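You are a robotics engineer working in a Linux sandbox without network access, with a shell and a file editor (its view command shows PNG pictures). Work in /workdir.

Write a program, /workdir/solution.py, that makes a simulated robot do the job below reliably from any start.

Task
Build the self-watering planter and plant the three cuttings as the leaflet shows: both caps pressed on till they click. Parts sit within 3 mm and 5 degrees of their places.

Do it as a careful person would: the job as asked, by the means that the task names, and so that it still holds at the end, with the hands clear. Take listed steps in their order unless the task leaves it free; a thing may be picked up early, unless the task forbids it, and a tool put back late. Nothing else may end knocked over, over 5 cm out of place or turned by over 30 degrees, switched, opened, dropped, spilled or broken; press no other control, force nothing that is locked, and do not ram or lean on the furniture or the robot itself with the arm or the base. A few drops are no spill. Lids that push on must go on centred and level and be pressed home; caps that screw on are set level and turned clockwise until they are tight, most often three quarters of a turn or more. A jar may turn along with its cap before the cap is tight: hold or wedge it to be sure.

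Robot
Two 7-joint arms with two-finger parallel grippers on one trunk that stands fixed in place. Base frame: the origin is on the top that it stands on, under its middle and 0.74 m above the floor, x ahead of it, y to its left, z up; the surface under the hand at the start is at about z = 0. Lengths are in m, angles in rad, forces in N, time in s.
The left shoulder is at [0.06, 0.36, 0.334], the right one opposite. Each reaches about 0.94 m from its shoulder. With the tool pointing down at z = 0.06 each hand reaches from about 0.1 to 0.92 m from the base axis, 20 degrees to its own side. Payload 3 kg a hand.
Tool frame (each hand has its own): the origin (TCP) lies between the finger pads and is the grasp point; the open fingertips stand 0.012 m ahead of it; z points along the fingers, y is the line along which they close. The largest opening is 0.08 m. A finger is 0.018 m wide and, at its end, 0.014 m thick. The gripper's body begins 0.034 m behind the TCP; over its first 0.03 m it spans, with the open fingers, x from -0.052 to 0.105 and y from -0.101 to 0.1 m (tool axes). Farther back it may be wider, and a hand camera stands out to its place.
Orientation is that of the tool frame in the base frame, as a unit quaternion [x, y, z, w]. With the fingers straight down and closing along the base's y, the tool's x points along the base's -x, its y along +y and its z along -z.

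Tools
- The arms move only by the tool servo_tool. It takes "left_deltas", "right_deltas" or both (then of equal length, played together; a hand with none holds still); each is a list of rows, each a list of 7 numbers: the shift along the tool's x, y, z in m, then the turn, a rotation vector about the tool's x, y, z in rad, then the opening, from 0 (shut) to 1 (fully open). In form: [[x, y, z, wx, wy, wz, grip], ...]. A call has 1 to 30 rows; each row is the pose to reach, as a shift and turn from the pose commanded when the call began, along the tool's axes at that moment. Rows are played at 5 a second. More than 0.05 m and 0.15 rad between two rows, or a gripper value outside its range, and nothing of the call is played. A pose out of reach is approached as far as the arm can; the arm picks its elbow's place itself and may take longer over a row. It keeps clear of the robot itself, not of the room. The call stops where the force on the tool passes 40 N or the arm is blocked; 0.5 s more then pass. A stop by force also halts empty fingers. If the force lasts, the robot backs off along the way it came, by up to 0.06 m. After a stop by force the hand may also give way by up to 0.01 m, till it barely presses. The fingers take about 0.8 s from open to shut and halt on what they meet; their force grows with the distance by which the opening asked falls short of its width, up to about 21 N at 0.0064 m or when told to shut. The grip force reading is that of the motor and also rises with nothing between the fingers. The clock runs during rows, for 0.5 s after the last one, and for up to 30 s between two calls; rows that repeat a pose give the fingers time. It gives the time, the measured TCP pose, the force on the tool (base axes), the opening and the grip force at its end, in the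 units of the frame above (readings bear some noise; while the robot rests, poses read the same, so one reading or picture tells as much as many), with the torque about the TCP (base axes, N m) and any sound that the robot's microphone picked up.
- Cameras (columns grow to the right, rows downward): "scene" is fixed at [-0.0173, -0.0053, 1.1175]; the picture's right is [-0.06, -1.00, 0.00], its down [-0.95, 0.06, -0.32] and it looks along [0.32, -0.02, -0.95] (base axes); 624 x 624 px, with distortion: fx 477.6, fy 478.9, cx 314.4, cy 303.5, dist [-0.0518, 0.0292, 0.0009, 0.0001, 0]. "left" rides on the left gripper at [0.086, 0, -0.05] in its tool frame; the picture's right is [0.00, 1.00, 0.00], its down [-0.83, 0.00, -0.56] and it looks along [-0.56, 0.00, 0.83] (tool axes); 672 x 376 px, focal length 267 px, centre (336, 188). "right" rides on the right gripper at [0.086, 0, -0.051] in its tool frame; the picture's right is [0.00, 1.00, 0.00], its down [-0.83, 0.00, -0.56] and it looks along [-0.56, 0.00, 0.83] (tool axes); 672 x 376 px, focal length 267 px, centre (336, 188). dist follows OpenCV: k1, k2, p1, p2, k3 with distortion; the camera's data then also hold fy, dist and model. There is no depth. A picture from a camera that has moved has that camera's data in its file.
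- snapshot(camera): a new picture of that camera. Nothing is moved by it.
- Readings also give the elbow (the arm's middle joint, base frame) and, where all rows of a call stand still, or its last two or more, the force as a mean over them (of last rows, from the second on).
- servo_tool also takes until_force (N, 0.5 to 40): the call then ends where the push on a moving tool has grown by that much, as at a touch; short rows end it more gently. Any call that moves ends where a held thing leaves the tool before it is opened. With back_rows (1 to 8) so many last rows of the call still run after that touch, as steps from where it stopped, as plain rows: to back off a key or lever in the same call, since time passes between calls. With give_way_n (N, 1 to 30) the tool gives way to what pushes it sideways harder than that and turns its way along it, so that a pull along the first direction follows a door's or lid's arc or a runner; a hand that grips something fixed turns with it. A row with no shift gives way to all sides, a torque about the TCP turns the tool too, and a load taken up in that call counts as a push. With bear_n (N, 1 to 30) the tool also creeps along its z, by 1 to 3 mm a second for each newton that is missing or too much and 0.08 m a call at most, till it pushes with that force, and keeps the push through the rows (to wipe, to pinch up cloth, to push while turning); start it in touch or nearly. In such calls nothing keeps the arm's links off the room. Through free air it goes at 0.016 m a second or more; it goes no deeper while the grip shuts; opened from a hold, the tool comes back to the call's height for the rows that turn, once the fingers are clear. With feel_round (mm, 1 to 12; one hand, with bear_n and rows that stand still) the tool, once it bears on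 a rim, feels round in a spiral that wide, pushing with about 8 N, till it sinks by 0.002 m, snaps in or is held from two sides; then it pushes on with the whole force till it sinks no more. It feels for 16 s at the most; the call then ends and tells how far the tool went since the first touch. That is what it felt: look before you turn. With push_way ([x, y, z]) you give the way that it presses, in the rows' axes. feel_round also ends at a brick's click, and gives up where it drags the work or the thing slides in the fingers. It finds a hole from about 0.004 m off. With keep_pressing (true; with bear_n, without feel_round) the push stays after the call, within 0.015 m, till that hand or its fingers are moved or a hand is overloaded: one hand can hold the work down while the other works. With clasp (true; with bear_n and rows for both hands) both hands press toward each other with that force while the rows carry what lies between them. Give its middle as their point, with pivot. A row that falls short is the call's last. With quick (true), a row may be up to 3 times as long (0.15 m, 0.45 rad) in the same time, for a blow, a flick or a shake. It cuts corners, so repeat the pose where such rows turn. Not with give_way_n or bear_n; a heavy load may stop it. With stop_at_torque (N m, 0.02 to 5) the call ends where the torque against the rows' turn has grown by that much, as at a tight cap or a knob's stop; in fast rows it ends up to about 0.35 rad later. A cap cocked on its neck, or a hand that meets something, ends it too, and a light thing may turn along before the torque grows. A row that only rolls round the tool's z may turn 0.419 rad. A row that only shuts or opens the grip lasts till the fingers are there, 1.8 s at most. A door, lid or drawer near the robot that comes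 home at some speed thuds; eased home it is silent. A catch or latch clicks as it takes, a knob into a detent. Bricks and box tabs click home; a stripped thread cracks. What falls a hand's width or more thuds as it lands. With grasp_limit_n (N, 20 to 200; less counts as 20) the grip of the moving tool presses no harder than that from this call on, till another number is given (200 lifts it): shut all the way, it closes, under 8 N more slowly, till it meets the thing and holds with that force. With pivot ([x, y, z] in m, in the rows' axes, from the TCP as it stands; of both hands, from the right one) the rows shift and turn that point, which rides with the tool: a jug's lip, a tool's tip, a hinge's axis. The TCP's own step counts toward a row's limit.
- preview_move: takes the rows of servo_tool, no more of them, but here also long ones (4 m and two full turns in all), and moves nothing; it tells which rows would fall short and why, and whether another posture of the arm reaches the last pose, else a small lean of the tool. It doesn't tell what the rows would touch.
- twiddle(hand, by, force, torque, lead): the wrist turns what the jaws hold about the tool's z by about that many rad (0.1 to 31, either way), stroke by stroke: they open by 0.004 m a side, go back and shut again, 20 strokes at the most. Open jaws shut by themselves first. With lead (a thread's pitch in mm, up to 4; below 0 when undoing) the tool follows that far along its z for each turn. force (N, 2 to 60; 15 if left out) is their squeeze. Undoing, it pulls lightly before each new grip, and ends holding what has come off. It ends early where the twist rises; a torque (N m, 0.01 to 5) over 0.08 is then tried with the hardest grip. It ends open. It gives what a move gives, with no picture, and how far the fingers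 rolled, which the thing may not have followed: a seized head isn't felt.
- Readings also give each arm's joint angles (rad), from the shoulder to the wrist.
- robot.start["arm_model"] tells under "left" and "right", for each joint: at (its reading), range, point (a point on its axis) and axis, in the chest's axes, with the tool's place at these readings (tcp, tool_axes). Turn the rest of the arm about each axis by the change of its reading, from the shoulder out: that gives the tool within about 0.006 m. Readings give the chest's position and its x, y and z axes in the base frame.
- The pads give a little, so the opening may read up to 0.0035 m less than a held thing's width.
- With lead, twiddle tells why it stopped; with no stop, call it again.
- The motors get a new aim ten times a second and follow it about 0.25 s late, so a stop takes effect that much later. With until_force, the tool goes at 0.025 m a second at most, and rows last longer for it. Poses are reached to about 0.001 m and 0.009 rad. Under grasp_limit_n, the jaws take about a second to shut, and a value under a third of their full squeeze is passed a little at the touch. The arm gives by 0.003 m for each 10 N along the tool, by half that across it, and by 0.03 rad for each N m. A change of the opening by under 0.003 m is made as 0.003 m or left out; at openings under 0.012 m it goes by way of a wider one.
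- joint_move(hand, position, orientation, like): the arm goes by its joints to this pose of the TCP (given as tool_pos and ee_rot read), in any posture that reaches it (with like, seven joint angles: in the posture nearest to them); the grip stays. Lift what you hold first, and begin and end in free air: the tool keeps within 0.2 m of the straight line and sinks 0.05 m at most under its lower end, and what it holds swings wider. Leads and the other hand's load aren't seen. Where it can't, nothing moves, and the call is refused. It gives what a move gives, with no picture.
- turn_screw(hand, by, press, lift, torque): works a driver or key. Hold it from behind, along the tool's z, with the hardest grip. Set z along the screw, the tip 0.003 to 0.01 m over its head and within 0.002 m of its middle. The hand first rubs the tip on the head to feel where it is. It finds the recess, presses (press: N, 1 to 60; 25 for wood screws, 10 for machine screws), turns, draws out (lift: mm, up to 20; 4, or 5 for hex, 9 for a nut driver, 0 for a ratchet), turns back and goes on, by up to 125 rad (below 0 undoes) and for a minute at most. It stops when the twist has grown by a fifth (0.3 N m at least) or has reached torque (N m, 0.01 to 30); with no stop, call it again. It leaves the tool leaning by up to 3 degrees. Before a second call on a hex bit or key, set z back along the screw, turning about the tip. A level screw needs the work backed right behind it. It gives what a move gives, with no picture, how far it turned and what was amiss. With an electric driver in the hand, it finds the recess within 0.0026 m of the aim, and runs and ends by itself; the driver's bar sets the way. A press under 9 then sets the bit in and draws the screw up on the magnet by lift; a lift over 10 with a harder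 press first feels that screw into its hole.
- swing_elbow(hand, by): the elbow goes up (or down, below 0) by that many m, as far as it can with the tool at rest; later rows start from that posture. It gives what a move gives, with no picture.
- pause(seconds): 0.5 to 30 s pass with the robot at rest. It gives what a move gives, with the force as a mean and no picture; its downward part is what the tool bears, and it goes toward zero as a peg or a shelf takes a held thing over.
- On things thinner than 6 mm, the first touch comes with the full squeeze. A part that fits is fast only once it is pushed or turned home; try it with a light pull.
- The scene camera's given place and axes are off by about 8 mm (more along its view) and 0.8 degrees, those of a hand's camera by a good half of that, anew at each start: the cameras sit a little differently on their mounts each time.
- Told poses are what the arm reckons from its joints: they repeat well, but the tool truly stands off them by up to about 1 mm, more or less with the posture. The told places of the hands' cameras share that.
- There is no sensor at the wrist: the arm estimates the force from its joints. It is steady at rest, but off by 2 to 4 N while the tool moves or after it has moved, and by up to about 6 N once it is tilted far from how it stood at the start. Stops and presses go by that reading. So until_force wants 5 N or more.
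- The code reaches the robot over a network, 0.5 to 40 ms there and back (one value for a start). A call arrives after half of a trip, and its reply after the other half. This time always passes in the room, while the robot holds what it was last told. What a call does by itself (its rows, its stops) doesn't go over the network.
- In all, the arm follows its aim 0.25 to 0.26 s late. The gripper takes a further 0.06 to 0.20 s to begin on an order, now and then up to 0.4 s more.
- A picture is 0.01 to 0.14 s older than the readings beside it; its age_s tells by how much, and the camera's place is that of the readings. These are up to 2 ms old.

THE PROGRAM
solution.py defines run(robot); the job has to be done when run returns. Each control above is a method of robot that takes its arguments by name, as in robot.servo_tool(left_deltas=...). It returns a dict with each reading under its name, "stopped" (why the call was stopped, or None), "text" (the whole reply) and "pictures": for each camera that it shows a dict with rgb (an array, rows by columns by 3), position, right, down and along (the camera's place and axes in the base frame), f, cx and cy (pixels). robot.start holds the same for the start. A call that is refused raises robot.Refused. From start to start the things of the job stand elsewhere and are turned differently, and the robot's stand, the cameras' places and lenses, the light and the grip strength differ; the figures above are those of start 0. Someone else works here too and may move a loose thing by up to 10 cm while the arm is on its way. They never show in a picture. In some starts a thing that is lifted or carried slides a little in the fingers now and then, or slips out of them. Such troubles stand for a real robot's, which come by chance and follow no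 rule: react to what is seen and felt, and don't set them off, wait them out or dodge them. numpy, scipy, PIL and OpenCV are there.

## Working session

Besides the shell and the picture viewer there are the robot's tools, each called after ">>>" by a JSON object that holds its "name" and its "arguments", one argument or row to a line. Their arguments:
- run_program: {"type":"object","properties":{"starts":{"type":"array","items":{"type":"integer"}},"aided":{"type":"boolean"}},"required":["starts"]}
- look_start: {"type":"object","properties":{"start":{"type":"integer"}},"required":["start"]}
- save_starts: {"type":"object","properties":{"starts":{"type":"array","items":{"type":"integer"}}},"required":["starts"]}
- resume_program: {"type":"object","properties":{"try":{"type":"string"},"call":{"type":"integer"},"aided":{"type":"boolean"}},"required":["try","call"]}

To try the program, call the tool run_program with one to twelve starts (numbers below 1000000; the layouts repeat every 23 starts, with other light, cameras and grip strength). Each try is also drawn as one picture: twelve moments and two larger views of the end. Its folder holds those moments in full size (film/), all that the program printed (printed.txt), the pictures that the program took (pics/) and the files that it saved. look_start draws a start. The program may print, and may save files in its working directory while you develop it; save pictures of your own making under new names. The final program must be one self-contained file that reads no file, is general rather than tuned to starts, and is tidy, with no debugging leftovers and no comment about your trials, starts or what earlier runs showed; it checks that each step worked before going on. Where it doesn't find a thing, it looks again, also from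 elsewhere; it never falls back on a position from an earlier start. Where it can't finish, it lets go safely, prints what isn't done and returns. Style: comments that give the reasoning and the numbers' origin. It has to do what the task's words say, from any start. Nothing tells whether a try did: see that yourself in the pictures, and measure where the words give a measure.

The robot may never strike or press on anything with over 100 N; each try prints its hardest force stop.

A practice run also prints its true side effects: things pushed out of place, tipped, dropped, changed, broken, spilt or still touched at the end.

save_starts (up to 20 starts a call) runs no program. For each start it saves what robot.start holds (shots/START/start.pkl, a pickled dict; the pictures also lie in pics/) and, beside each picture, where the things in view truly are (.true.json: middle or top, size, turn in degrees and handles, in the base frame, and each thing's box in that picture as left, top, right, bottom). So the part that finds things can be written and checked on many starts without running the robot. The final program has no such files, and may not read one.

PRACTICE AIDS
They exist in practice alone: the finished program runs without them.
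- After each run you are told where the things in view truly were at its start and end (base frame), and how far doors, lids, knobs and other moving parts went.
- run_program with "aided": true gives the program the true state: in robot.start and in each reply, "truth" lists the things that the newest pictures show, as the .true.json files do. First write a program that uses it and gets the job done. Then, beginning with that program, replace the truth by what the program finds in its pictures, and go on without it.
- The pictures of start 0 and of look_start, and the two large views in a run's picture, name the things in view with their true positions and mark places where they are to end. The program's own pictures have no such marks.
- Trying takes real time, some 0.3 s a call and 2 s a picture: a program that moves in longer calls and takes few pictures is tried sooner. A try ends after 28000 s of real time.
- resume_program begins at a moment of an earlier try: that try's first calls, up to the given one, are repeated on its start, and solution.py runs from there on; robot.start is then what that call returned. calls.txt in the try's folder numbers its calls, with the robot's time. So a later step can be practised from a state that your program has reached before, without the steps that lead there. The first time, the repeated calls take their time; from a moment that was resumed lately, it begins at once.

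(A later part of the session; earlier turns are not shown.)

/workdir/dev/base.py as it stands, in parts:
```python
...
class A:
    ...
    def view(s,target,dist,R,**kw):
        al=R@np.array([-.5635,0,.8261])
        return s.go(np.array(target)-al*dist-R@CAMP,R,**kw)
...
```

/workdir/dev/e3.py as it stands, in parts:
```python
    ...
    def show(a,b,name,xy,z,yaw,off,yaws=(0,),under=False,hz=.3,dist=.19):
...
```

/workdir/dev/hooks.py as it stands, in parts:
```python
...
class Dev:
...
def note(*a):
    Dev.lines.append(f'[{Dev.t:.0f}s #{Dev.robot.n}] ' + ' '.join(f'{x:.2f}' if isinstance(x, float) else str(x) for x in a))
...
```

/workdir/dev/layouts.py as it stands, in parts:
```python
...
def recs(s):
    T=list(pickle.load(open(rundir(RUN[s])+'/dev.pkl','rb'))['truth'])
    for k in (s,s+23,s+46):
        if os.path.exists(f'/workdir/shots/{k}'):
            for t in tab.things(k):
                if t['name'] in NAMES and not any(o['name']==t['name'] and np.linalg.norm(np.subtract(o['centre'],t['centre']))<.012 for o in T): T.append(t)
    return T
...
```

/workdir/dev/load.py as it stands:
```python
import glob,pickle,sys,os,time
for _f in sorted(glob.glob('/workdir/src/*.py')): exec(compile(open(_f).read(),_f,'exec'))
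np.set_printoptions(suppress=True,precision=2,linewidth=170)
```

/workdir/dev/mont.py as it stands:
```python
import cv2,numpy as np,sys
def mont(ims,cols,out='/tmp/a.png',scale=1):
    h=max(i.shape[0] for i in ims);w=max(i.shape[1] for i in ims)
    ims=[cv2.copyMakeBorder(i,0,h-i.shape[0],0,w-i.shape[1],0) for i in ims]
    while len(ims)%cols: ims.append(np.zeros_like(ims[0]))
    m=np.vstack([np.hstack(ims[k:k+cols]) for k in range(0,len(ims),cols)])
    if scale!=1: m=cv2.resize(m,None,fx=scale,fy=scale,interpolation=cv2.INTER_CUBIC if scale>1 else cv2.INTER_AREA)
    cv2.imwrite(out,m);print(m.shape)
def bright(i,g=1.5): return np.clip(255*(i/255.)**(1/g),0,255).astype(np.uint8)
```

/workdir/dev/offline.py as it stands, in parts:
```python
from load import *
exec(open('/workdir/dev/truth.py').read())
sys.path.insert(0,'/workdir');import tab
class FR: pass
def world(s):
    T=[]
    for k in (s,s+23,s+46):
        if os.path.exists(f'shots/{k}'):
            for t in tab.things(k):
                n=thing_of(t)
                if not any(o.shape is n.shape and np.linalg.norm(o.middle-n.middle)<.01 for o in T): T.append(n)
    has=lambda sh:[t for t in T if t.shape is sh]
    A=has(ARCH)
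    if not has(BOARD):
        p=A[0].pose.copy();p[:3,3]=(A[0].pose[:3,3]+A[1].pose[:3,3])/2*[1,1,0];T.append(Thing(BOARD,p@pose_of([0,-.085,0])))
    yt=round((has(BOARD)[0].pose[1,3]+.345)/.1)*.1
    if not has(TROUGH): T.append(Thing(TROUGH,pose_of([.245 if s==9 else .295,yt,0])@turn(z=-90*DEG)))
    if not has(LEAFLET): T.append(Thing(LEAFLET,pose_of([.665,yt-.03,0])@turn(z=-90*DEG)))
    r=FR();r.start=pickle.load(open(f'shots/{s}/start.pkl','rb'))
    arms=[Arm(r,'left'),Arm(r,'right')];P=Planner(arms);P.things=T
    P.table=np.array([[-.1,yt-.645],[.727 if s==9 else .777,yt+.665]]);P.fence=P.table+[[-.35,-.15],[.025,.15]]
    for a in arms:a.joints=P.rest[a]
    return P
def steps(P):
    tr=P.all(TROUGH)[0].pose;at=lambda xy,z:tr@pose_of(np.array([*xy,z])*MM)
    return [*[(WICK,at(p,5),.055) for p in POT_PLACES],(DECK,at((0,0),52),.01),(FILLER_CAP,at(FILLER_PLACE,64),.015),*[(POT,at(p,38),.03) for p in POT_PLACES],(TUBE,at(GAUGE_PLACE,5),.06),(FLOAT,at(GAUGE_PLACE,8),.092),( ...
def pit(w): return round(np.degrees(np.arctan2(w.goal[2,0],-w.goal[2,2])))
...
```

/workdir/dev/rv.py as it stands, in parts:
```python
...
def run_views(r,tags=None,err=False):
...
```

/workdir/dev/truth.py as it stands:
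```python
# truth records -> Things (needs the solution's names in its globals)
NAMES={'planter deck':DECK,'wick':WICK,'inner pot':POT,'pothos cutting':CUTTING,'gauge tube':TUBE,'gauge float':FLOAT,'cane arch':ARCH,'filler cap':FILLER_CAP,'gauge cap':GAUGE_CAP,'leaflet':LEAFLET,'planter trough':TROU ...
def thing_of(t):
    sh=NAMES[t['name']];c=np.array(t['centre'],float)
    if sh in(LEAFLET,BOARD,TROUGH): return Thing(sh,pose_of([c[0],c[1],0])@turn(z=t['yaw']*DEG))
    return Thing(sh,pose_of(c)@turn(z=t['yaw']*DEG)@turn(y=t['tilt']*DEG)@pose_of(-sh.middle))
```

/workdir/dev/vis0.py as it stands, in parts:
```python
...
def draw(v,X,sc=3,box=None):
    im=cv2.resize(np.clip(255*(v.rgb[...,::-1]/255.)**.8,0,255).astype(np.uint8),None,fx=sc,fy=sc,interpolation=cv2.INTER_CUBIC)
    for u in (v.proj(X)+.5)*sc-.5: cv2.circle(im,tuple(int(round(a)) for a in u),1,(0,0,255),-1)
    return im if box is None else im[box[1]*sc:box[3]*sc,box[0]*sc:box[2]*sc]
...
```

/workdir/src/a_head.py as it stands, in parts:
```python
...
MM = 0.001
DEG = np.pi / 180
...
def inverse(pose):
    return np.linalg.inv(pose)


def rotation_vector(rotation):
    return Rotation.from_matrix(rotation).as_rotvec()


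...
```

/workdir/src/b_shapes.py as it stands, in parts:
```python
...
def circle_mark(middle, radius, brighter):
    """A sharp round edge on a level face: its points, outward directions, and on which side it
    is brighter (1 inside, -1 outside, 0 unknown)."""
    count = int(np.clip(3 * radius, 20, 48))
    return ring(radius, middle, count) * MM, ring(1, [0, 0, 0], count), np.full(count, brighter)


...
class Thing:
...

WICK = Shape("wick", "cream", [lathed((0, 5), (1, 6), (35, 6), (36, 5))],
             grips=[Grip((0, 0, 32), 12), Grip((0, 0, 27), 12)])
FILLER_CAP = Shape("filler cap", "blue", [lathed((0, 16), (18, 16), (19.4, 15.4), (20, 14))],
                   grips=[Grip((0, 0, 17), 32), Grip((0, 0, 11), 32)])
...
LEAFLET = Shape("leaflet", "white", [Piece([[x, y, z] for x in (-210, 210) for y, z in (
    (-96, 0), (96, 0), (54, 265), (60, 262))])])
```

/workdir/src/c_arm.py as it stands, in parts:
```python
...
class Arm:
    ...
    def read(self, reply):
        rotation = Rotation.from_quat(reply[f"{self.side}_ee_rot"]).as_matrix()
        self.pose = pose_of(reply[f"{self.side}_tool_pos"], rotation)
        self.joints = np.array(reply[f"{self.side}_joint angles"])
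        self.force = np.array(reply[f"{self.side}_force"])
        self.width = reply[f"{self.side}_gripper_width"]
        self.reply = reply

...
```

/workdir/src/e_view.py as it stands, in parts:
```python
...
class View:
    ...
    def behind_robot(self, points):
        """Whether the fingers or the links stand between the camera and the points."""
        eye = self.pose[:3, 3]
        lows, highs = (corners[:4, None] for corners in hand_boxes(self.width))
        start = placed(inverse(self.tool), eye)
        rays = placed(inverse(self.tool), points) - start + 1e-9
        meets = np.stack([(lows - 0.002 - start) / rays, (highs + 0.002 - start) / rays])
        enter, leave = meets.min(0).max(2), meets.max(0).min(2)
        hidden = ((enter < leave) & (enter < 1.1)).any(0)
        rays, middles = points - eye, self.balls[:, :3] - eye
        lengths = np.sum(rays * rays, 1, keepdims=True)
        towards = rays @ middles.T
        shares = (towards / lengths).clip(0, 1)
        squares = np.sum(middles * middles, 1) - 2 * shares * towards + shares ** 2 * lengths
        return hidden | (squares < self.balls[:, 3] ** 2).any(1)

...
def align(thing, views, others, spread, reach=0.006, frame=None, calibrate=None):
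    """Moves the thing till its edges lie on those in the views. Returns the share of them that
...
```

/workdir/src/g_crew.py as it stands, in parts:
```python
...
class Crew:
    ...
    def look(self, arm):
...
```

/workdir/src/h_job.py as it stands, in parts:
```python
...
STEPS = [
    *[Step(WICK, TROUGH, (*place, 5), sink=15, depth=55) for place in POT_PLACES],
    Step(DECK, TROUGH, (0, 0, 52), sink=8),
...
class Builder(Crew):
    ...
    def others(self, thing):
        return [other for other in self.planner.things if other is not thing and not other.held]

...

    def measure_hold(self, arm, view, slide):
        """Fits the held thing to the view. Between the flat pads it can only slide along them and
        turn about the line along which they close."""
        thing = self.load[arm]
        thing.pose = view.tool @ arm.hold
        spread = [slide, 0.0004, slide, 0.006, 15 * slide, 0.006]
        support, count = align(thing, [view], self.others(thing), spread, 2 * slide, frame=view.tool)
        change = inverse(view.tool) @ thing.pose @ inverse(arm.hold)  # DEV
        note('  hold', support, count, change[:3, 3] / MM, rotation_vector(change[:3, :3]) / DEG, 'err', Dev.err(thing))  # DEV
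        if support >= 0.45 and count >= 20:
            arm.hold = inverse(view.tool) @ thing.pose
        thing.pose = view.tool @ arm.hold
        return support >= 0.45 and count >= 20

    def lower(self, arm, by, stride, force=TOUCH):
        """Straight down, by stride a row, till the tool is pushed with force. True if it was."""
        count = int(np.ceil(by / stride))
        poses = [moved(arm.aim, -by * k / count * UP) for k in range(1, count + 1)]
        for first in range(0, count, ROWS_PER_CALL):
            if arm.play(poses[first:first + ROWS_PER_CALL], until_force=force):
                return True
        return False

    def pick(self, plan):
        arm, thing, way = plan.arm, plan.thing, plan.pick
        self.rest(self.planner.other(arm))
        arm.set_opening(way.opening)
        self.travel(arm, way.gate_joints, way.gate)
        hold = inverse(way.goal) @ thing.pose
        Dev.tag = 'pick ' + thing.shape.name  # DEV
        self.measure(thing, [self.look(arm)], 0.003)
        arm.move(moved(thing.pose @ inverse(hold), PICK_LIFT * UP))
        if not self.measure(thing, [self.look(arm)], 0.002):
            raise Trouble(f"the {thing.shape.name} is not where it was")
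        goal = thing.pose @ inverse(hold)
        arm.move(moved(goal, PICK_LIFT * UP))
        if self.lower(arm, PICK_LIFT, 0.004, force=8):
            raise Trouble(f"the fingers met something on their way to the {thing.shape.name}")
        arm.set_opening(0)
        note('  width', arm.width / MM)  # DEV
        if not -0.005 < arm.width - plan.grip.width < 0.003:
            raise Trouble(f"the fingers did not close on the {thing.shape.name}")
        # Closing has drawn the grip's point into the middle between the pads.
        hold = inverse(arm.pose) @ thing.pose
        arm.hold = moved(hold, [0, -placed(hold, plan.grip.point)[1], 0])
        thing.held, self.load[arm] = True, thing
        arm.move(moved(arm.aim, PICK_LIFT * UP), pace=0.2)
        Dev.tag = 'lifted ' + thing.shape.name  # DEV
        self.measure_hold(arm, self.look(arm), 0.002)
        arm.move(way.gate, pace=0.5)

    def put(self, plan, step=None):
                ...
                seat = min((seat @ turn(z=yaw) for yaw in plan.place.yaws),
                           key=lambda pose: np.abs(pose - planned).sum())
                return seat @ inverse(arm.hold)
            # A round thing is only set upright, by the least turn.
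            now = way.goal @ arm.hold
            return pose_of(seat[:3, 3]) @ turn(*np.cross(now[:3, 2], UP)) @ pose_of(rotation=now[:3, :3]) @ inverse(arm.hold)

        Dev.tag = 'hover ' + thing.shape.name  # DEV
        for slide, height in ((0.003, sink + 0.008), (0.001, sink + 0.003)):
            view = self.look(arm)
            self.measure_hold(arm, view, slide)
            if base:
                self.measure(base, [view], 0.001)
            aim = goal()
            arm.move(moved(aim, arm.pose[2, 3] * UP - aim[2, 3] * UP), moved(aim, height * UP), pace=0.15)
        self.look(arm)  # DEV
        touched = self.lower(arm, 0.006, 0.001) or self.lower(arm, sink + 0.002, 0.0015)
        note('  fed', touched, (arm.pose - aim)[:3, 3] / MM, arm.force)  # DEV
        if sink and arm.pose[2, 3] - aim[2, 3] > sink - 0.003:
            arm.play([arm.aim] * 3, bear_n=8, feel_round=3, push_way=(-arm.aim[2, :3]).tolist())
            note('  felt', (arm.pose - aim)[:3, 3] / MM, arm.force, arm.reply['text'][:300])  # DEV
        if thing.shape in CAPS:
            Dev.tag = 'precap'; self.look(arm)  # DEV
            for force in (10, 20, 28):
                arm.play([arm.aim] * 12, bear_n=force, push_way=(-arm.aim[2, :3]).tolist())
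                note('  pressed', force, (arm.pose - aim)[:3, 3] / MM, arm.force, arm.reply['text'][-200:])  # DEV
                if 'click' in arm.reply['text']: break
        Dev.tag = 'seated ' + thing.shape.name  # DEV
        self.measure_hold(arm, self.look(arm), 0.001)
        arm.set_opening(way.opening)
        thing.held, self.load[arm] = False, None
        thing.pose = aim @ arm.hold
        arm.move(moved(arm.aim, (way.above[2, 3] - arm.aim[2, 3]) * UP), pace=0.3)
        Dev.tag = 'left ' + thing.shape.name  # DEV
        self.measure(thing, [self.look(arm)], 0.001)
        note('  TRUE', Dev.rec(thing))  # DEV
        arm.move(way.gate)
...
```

>>> {"name": "run_program", "arguments": {
  "starts": [2],
  "aided": true
}}

```text
start 2: the program ran to its end; ended at 193 s after 118 calls; force stops 0; side effects: none; picture: runs/013_start2/film.png
truly, at the start (base frame, m): planter deck middle [0.4, 0.496, 0.018], turned 0.0 degrees; wick middle [0.132, -0.057, 0.018], turned -101.0 degrees; inner pot middle [0.414, 0.262, 0.02], turned 30.0 degrees; pothos cutting middle [0.128, 0.163, 0.06], turned -4.0 degrees; wick middle [0.539, -0.087, 0.018], turned 0.0 degrees; inner pot middle [0.422, 0.38, 0.02], turned -178.0 degrees; pothos cutting middle [0.321, -0.146, 0.065], turned -5.0 degrees; wick middle [0.07, -0.228, 0.018], turned 77.0 degrees; inner pot middle [0.489, 0.081, 0.02], turned -166.0 degrees; pothos cutting middle [0.534, -0.259, 0.06], turned 145.0 degrees; gauge tube middle [0.098, 0.042, 0.048], turned 172.0 degrees; gauge float middle [0.235, -0.19, 0.058], turned -90.0 degrees; cane arch middle [0.415, -0.082, 0.092], turned -90.0 degrees; cane arch middle [0.415, -0.207, 0.092], turned -90.0 degrees; filler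 cap middle [0.339, 0.637, 0.01], turned -70.0 degrees; gauge cap middle [0.19, 0.631, 0.015], turned 144.0 degrees
truly, at the end (base frame, m): planter deck middle [0.4, 0.496, 0.018], turned 0.0 degrees; wick middle [0.287, 0.225, 0.026], turned 166.0 degrees; inner pot middle [0.414, 0.262, 0.02], turned 30.0 degrees; pothos cutting middle [0.128, 0.163, 0.06], turned -4.0 degrees; wick middle [0.287, 0.315, 0.026], turned -10.0 degrees; inner pot middle [0.422, 0.38, 0.02], turned -178.0 degrees; pothos cutting middle [0.321, -0.146, 0.065], turned -5.0 degrees; wick middle [0.07, -0.228, 0.018], turned 77.0 degrees; inner pot middle [0.489, 0.081, 0.02], turned -166.0 degrees; pothos cutting middle [0.534, -0.259, 0.06], turned 145.0 degrees; gauge tube middle [0.098, 0.042, 0.048], turned 172.0 degrees; gauge float middle [0.235, -0.19, 0.058], turned -90.0 degrees; cane arch middle [0.415, -0.082, 0.092], turned -90.0 degrees; cane arch middle [0.415, -0.207, 0.092], turned -90.0 degrees; filler cap middle [0.339, 0.637, 0.01], turned -70.0 degrees; gauge cap middle [0.19, 0.631, 0.015], turned 144.0 degrees
[193s #118] Traceback (most recent call last):
  File "solution.py", line 1289, in run
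    for step in STEPS: c.fit(step)
                       ~~~~~^^^^^^
  File "solution.py", line 1205, in fit
    self.pick(plan)
    ~~~~~~~~~^^^^^^
  File "solution.py", line 1122, in pick
    self.travel(arm, way.gate_joints, way.gate)
    ~~~~~~~~~~~^^^^^^^^^^^^^^^^^^^^^^^^^^^^^^^^
  File "solution.py", line 1027, in travel
    raise Trouble(f"the {arm.side} arm finds no free way")
<run_path>.Trouble: the left arm finds no free way
```

```bash
cd /workdir; head -40 runs/013_start2/log.txt | cut -c1-200
```

```text
[74s #58] calib left (np.float64(0.9574290484140233), 1198) [ 2.7 -3.8 -5.2] [294.9 200.    0. ]
[74s #58] calib right (np.float64(0.9527491408934707), 1164) [-1.2  2.7  1.3] [295.4 200.3   0. ]
[74s #58] PLAN wick right [539. -87.  18.] p12y-0 p12y15 0.69 True
[91s #63]   measure wick 0.92 39 [-0.1 -0.2  0. ] err [-0.1 -0.2  0. ] tilt 0.0/0
[92s #65]   measure wick 0.90 62 [-0.5 -0.2  0. ] err [-0.6 -0.4  0. ] tilt 0.0/0
[99s #68]   width 11.00
[101s #70]   hold 1.00 29 [-0.7  0.   0.1] [-0.  -0.7 -0. ] err [ 0.9  0.5 -0.6] tilt 0.7/0
[110s #76]   hold 1.00 29 [ 0.1 -0.  -0. ] [ 0. -0.  0.] err [0.5 0.6 0.2] tilt 0.9/0
[110s #76]   measure trough 0.92 159 [-0.1 -0.2  0. ] err None
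[112s #78]   hold 0.97 29 [-0.  0.  0.] [-0. -0. -0.] err [ 0.2  0.1 -0. ] tilt 0.3/1
[112s #78]   measure trough 0.80 89 [-0.2 -0.2  0. ] err None
[118s #82]   fed True [0.2 0.6 2.5] [ 0.1  1.7 -0.4]
[118s #83]   hold 1.00 10 [ 0.  -0.1  0. ] [ 0. -0.  0.] err [-0.1  0.7 -0.2] tilt 0.3/1
[122s #86]   measure wick 0.57 30 [0.5 0.9 0. ] err [ 0.3  0.8 -3. ] tilt 0.0/0
[122s #86]   TRUE ([0.287, 0.315, 0.026], [0.008, 0.044], 0, -10.0)
[123s #87] PLAN wick right [132. -57.  18.] p12y109 p12y15 0.69 True
[141s #91]   measure wick 0.95 38 [0.  0.4 0. ] err [0.  0.4 0. ] tilt 0.0/0
[142s #93]   measure wick 0.82 60 [-0.7 -0.4  0. ] err [-0.7 -0.   0. ] tilt 0.0/0
[149s #96]   width 11.00
[151s #98]   hold 0.76 38 [-0.3 -0.4  0.6] [ 0.2 -0.5  0. ] err [-0.7  0.9 -0.1] tilt 0.5/1
[164s #103]   hold 0.89 37 [ 1.2 -0.2 -3. ] [0.1 2.5 0. ] err [-0.7 -0.   3.2] tilt 1.9/2
[164s #103]   measure trough 0.84 227 [0.2 0.2 0. ] err None
[167s #105]   hold 0.59 37 [0.  0.  0.1] [-0.  0.  0.] err [-1.4  0.2  2.9] tilt 0.2/2
[167s #105]   measure trough 0.74 134 [-0.2  0.2  0. ] err None
[170s #108]   fed True [ 0.5 -0.4 16.4] [0.4 2.  1.1]
[173s #109] STOP servo_tool stopped in row 3 (right hand): it sank and bears again, or is held from two sides; the commanded pose is now the measured one
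[173s #109]   felt [-0.2 -0.7  5.3] [0.2 1.7 1.6] time_s: 172.8
left_tool_pos: [0.3599, 0.3599, 0.7199]
left_ee_rot: [-0.002, 1.0, -0.002, -0.002]
left_force: [0.2, -0.8, -0.4]
left_mean force: [0.15, -0.78, -0.38]
left_wrist_torque: [0.25, -0.08, 0.0]
left_gripper_width: 0.0799
left_finger_force: 0.1
left_joint angles: [0.026, -0.468, -0.016, 1.47
[173s #110]   hold 1.00 10 [0.8 0.  1.4] [-0.  0.  0.] err [-1.4 -0.9  1. ] tilt 0.5/0
[177s #113]   measure wick 0.73 30 [ 0.8 -0.   0. ] err [ 0.8  0.2 -3. ] tilt 0.0/0
[177s #113]   TRUE ([0.287, 0.225, 0.026], [0.008, 0.044], 0, 166.0)
[178s #114] PLAN wick left [  70. -228.   18.] p-36y-118 p-36y-180 2.36 True
[193s #118] Traceback (most recent call last):
```

```bash
cd /workdir; cat > dev/show.py <<'EOF'
# ./py dev/show.py run start tagsubstr|#n,n [scale] [x0,y0,x1,y1] : views with the model edges of the map as it was at the NEXT view
from rv import *
r=(int(sys.argv[1]),int(sys.argv[2]));key=sys.argv[3];sc=int(sys.argv[4]) if len(sys.argv)>4 else 2
box=tuple(map(int,sys.argv[5].split(','))) if len(sys.argv)>5 and sys.argv[5]!='-' else None
cols=int(sys.argv[6]) if len(sys.argv)>6 else 3
V,A,T=run_views(r,err=True);ims=[]
for k,v in enumerate(V):
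    if (key[0]=='#' and str(v.n) in key[1:].split(',')) or (key[0]!='#' and key in v.tag):
        v.arm.camera_error=v.e['err']
        th=[t for t in v.things if not t.held]
        if v.held:
            nx=V[k+1].e if k+1<len(V) and V[k+1].e['held'] else v.e
            th.append(Thing(v.held.shape,v.tool@nx['hold']))
        im=draw(v,[] if os.environ.get('RAW') else [t for t in th if t.shape not in(LEAFLET,)],sc,box);cv2.putText(im,f'{v.n} {v.tag}',(3,14),0,.5,(0,255,255));ims.append(im)
mont(ims,cols)
EOF
./py dev/show.py 13 2 '#65,70,78,98,103,105' 4 256,150,416,330
```

```text
(1440, 1920, 3)
```

View /tmp/a.png

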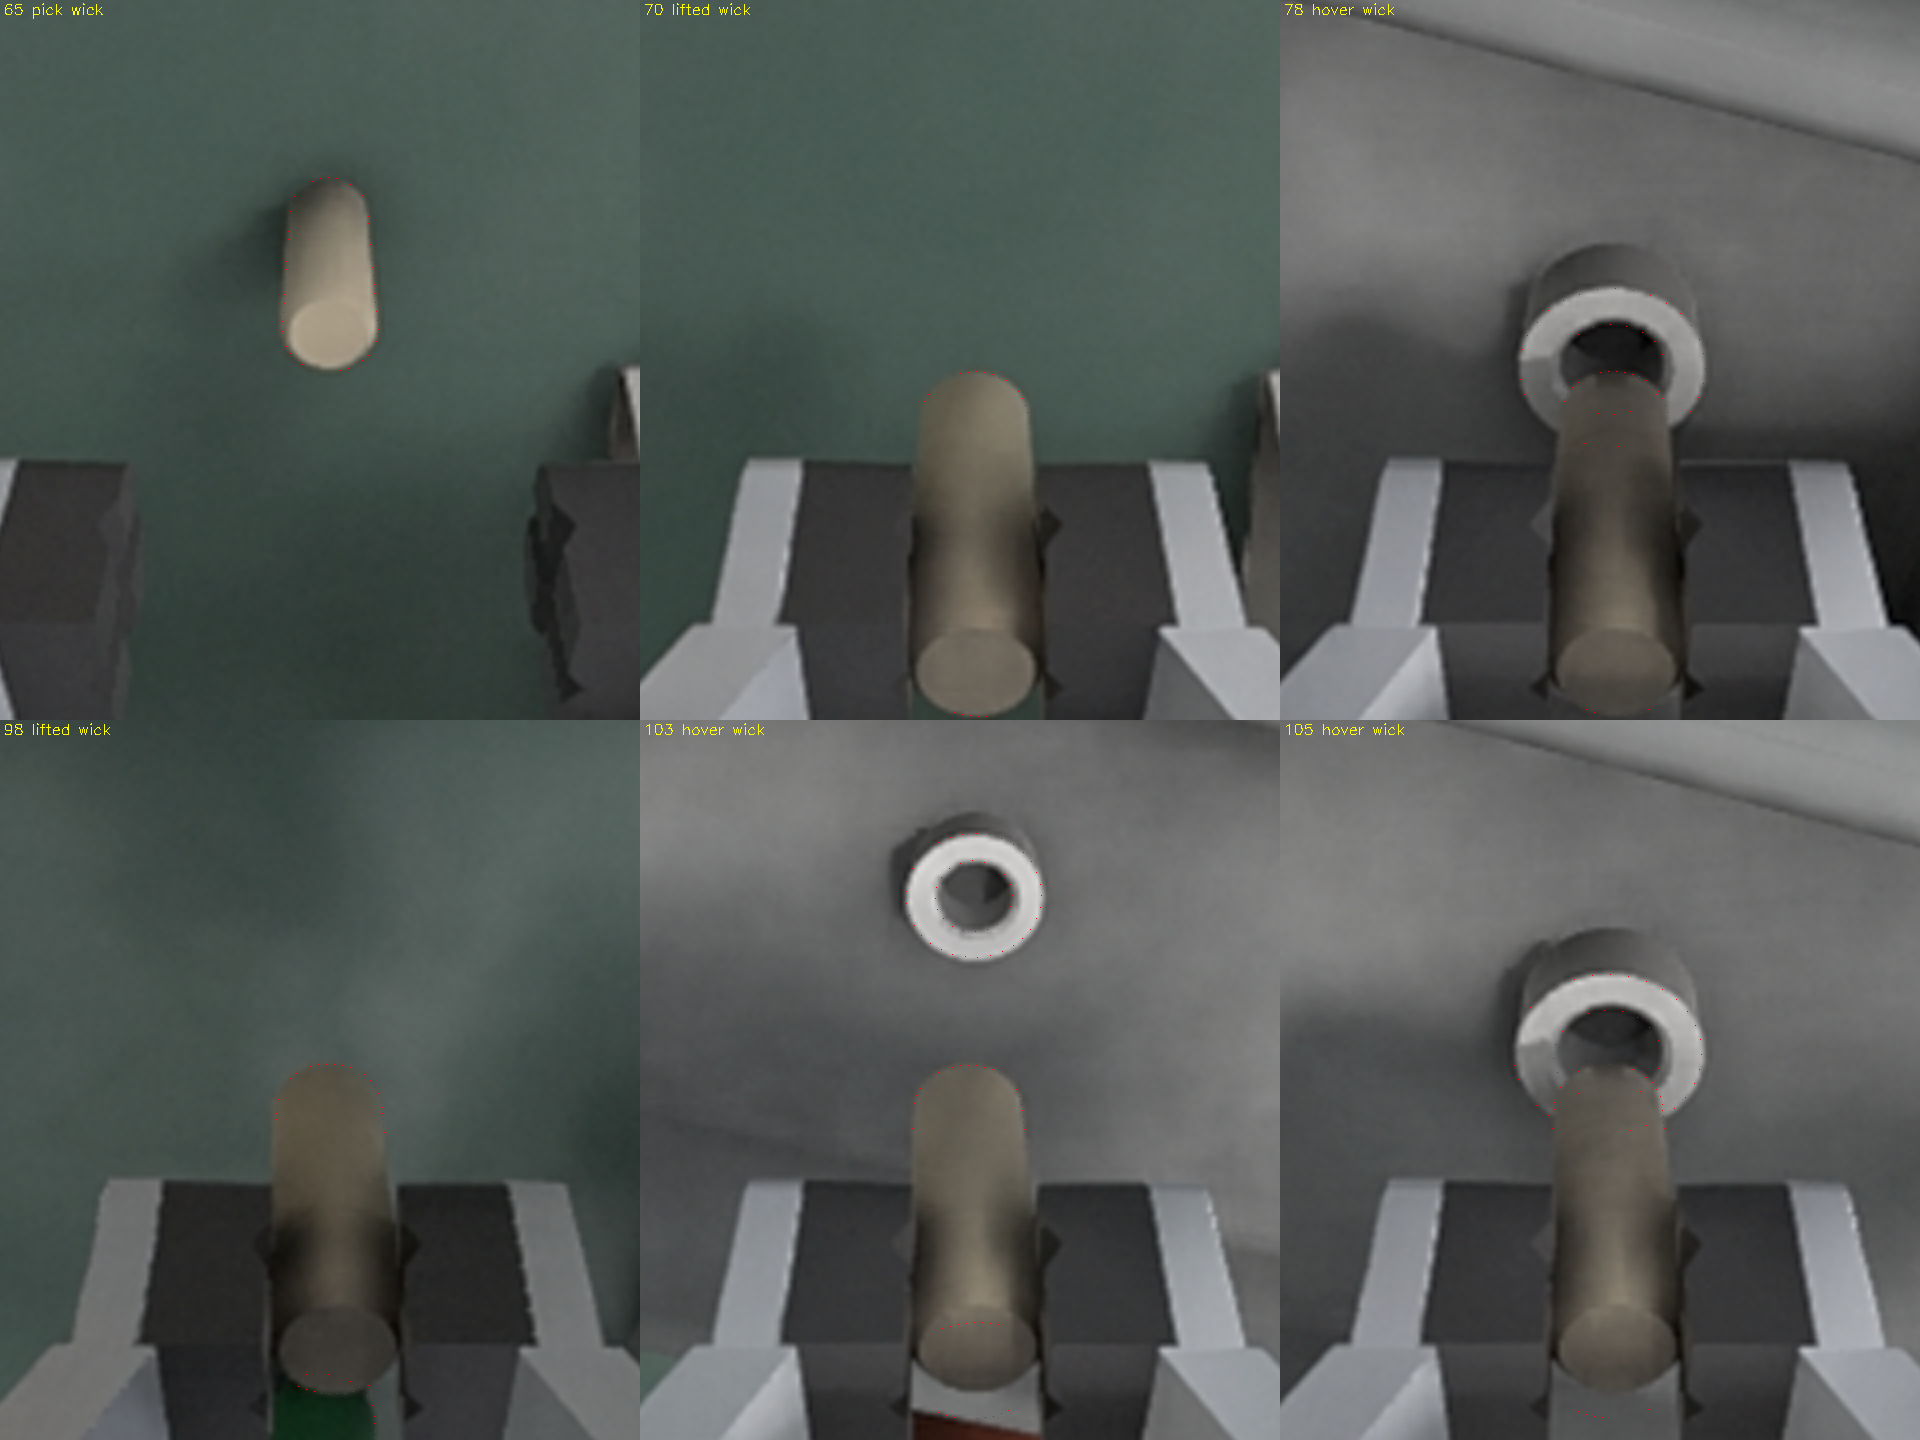

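```bash
cd /workdir; python3 - <<'EOF'
import re
s=open('dev/offline.py').read()
s=s.replace("from load import *\nexec(open('/workdir/dev/truth.py').read())\nsys.path.insert(0,'/workdir');import tab\n","from layouts import *\n")
a=s.index("    T=[]\n");b=s.index("    has=lambda")
s=s[:a]+"    T=[thing_of(t) for t in recs(s)]\n"+s[b:]
s=s.replace("(WICK,at(p,5),.055)","(WICK,at(p,8),.052)")
open('dev/offline.py','w').write(s)
EOF
export OMP_NUM_THREADS=1 OPENBLAS_NUM_THREADS=1
(nohup ./py dev/offline.py 11 13 16 19 20 21 10 8 7 6 5 4 3 2 1 0 9 12 14 15 17 18 22 > /tmp/off1.txt 2>&1 &) ; sleep 240; cat /tmp/off1.txt
```

```text
11 64s wic:r12/12=0.3 wic:r12/12=0.5 wic:r12/12=0.5 dec:l12/12=0.6 cap:l-12/-12=0.5 pot:r12/12=0.5 pot:l12/12=0.6 pot:r12/12=0.5 tub:r0/0=1.0 flo:l24/24=1.2 cap:l48/-42=1.9 arc:r0/0=0.3 arc:r0/0=0.3 cut:r-12/-12=0.9 cut:l-12/-12=0.7 !R2 cut*:r48/48=1.7 cut:r-12/-12=0.7
13 85s wic:r12/12=0.4 wic:l12/12=0.4 
  !!NO wick [ 118. -246.   18.] 21s
 dec:l36/36=1.2 cap:l12/12=0.4 pot:r12/12=0.5 pot:l12/12=0.5 pot:l0/0=0.5 tub:r24/24=1.2 flo:l24/24=1.2 cap:r-24/66=2.8 arc:r0/0=0.3 arc:r0/0=0.3 cut:r-12/-12=0.7 cut:l-12/-12=0.7 !R2 cut:l-24/-24=0.9
16 71s wic:r12/12=0.4 wic:r-12/-12=0.5 wic:r0/0=1.0 dec:l12/12=0.7 cap:l48/48=1.5 pot:r12/12=0.5 pot:l12/12=0.5 pot:l0/0=0.5 tub:r48/48=1.7 flo:l24/24=1.3 
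  !!NO gauge cap [152. 239.  15.] 15s
 arc:r0/0=0.3 arc:r0/0=0.3 cut:r-12/-12=0.7 cut:r0/0=0.5 cut:r36/36=0.8
```

```bash
cd /workdir; python3 - <<'EOF'
s=open('src/h_job.py').read()
a=s.index("    def measure_hold");b=s.index("    def lower")
s=s[:a]+'''    def measure_hold(self, arm, view):
        """Fits the held thing to the view. Between the flat pads it can only slide along them and
        turn about the line along which they close. Mostly it has not, so that is tried first."""
        thing = self.load[arm]
        for slide, least in ((0.0005, 0.7), (0.003, 0.55)):
            thing.pose = view.tool @ arm.hold
            spread = [slide, 0.0005, slide, 0.015, 0.01 + 15 * slide, 0.015]
            support, count = align(thing, [view], self.others(thing), spread, 3 * slide, frame=view.tool)
            change = inverse(view.tool) @ thing.pose @ inverse(arm.hold)  # DEV
            note('  hold', slide / MM, support, count, change[:3, 3] / MM, rotation_vector(change[:3, :3]) / DEG, 'err', Dev.err(thing))  # DEV
            if support >= least and count >= 20:
                arm.hold = inverse(view.tool) @ thing.pose
                return True
        thing.pose = view.tool @ arm.hold
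        return False

'''+s[b:]
s=s.replace("self.measure_hold(arm, self.look(arm), 0.002)","self.measure_hold(arm, self.look(arm))").replace("self.measure_hold(arm, self.look(arm), 0.001)","self.measure_hold(arm, self.look(arm))")
s=s.replace("for slide, height in ((0.003, sink + 0.008), (0.001, sink + 0.003)):","for height in (sink + 0.008, sink + 0.003):").replace("self.measure_hold(arm, view, slide)","self.measure_hold(arm, view)")
s=s.replace("(*place, 5), sink=15, depth=55","(*place, 8), sink=12, depth=52")
s=s.replace("arm.force, arm.reply['text'][:300])","arm.force)")
open('src/h_job.py','w').write(s)
s=open('src/b_shapes.py').read()
s=s.replace('''(35, 6), (36, 5))],
''','''(35, 6), (36, 5))],
             marks=[circle_mark((0, 0, 36), 5.2, 0)],
''')
open('src/b_shapes.py','w').write(s)
s=open('src/e_view.py').read()
s=s.replace("(lows - 0.002 - start) / rays, (highs + 0.002 - start) / rays","(lows - 0.001 - start) / rays, (highs + 0.001 - start) / rays")
open('src/e_view.py','w').write(s)
EOF
./build dev/r_aided.py
```

```text
1295 solution.py
```

>>> {"name": "run_program", "arguments": {
  "starts": [11],
  "aided": true
}}

```text
start 11: the program ran to its end; ended at 824 s after 486 calls; force stops 0; side effects: none; picture: runs/014_start11/film.png
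truly, at the start (base frame, m): planter deck middle [0.42, 0.405, 0.018], turned 2.0 degrees; wick middle [0.335, -0.448, 0.018], turned -128.0 degrees; inner pot middle [0.175, 0.042, 0.02], turned -42.0 degrees; pothos cutting middle [0.057, -0.211, 0.06], turned -64.0 degrees; wick middle [0.431, -0.025, 0.018], turned 76.0 degrees; inner pot middle [0.425, 0.052, 0.02], turned 12.0 degrees; pothos cutting middle [0.584, -0.313, 0.06], turned 101.0 degrees; wick middle [0.4, -0.425, 0.018], turned 79.0 degrees; inner pot middle [0.499, -0.085, 0.02], turned 171.0 degrees; pothos cutting middle [0.322, -0.33, 0.065], turned 10.0 degrees; gauge tube middle [0.505, -0.23, 0.048], turned -138.0 degrees; gauge float middle [0.235, -0.29, 0.058], turned -90.0 degrees; cane arch middle [0.415, -0.183, 0.092], turned -90.0 degrees; cane arch middle [0.415, -0.308, 0.092], turned -90.0 degrees; filler cap middle [0.411, 0.257, 0.01], turned 14.0 degrees; gauge cap middle [0.324, 0.558, 0.015], turned 155.0 degrees
truly, at the end (base frame, m): planter deck middle [0.296, 0.099, 0.071], turned -90.0 degrees; inner pot middle [0.288, 0.125, 0.06], turned -106.0 degrees; pothos cutting middle [0.057, -0.211, 0.06], turned -64.0 degrees; inner pot middle [0.288, 0.035, 0.06], turned 90.0 degrees; pothos cutting middle [0.284, 0.213, 0.104], turned -89.0 degrees; inner pot middle [0.286, 0.215, 0.06], turned -105.0 degrees; pothos cutting middle [0.322, -0.329, 0.065], turned 10.0 degrees; cane arch middle [0.341, 0.065, 0.152], turned -90.0 degrees; cane arch middle [0.342, 0.205, 0.152], turned -90.0 degrees; filler cap middle [0.324, -0.04, 0.077], turned 120.0 degrees; gauge cap middle [0.268, -0.041, 0.114], turned 0.0 degrees; parts board middle [0.33, -0.245, 0.015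], turned -90.0 degrees; planter trough middle [0.295, 0.1, 0.03], turned -90.0 degrees
):
  File "solution.py", line 1292, in run
    for step in STEPS: c.fit(step)
                       ~~~~~^^^^^^
  File "solution.py", line 1208, in fit
    self.pick(plan)
    ~~~~~~~~~^^^^^^
  File "solution.py", line 1144, in pick
    arm.move(moved(arm.aim, PICK_LIFT * UP), pace=0.2)
    ~~~~~~~~^^^^^^^^^^^^^^^^^^^^^^^^^^^^^^^^^^^^^^^^^^
  File "solution.py", line 452, in move
    raise Trouble(f"the {self.side} hand was stopped: {stopped}")
<run_path>.Trouble: the left hand was stopped: stopped in row 5 (left hand): the held thing left the tool; the commanded pose is now the measured one
```

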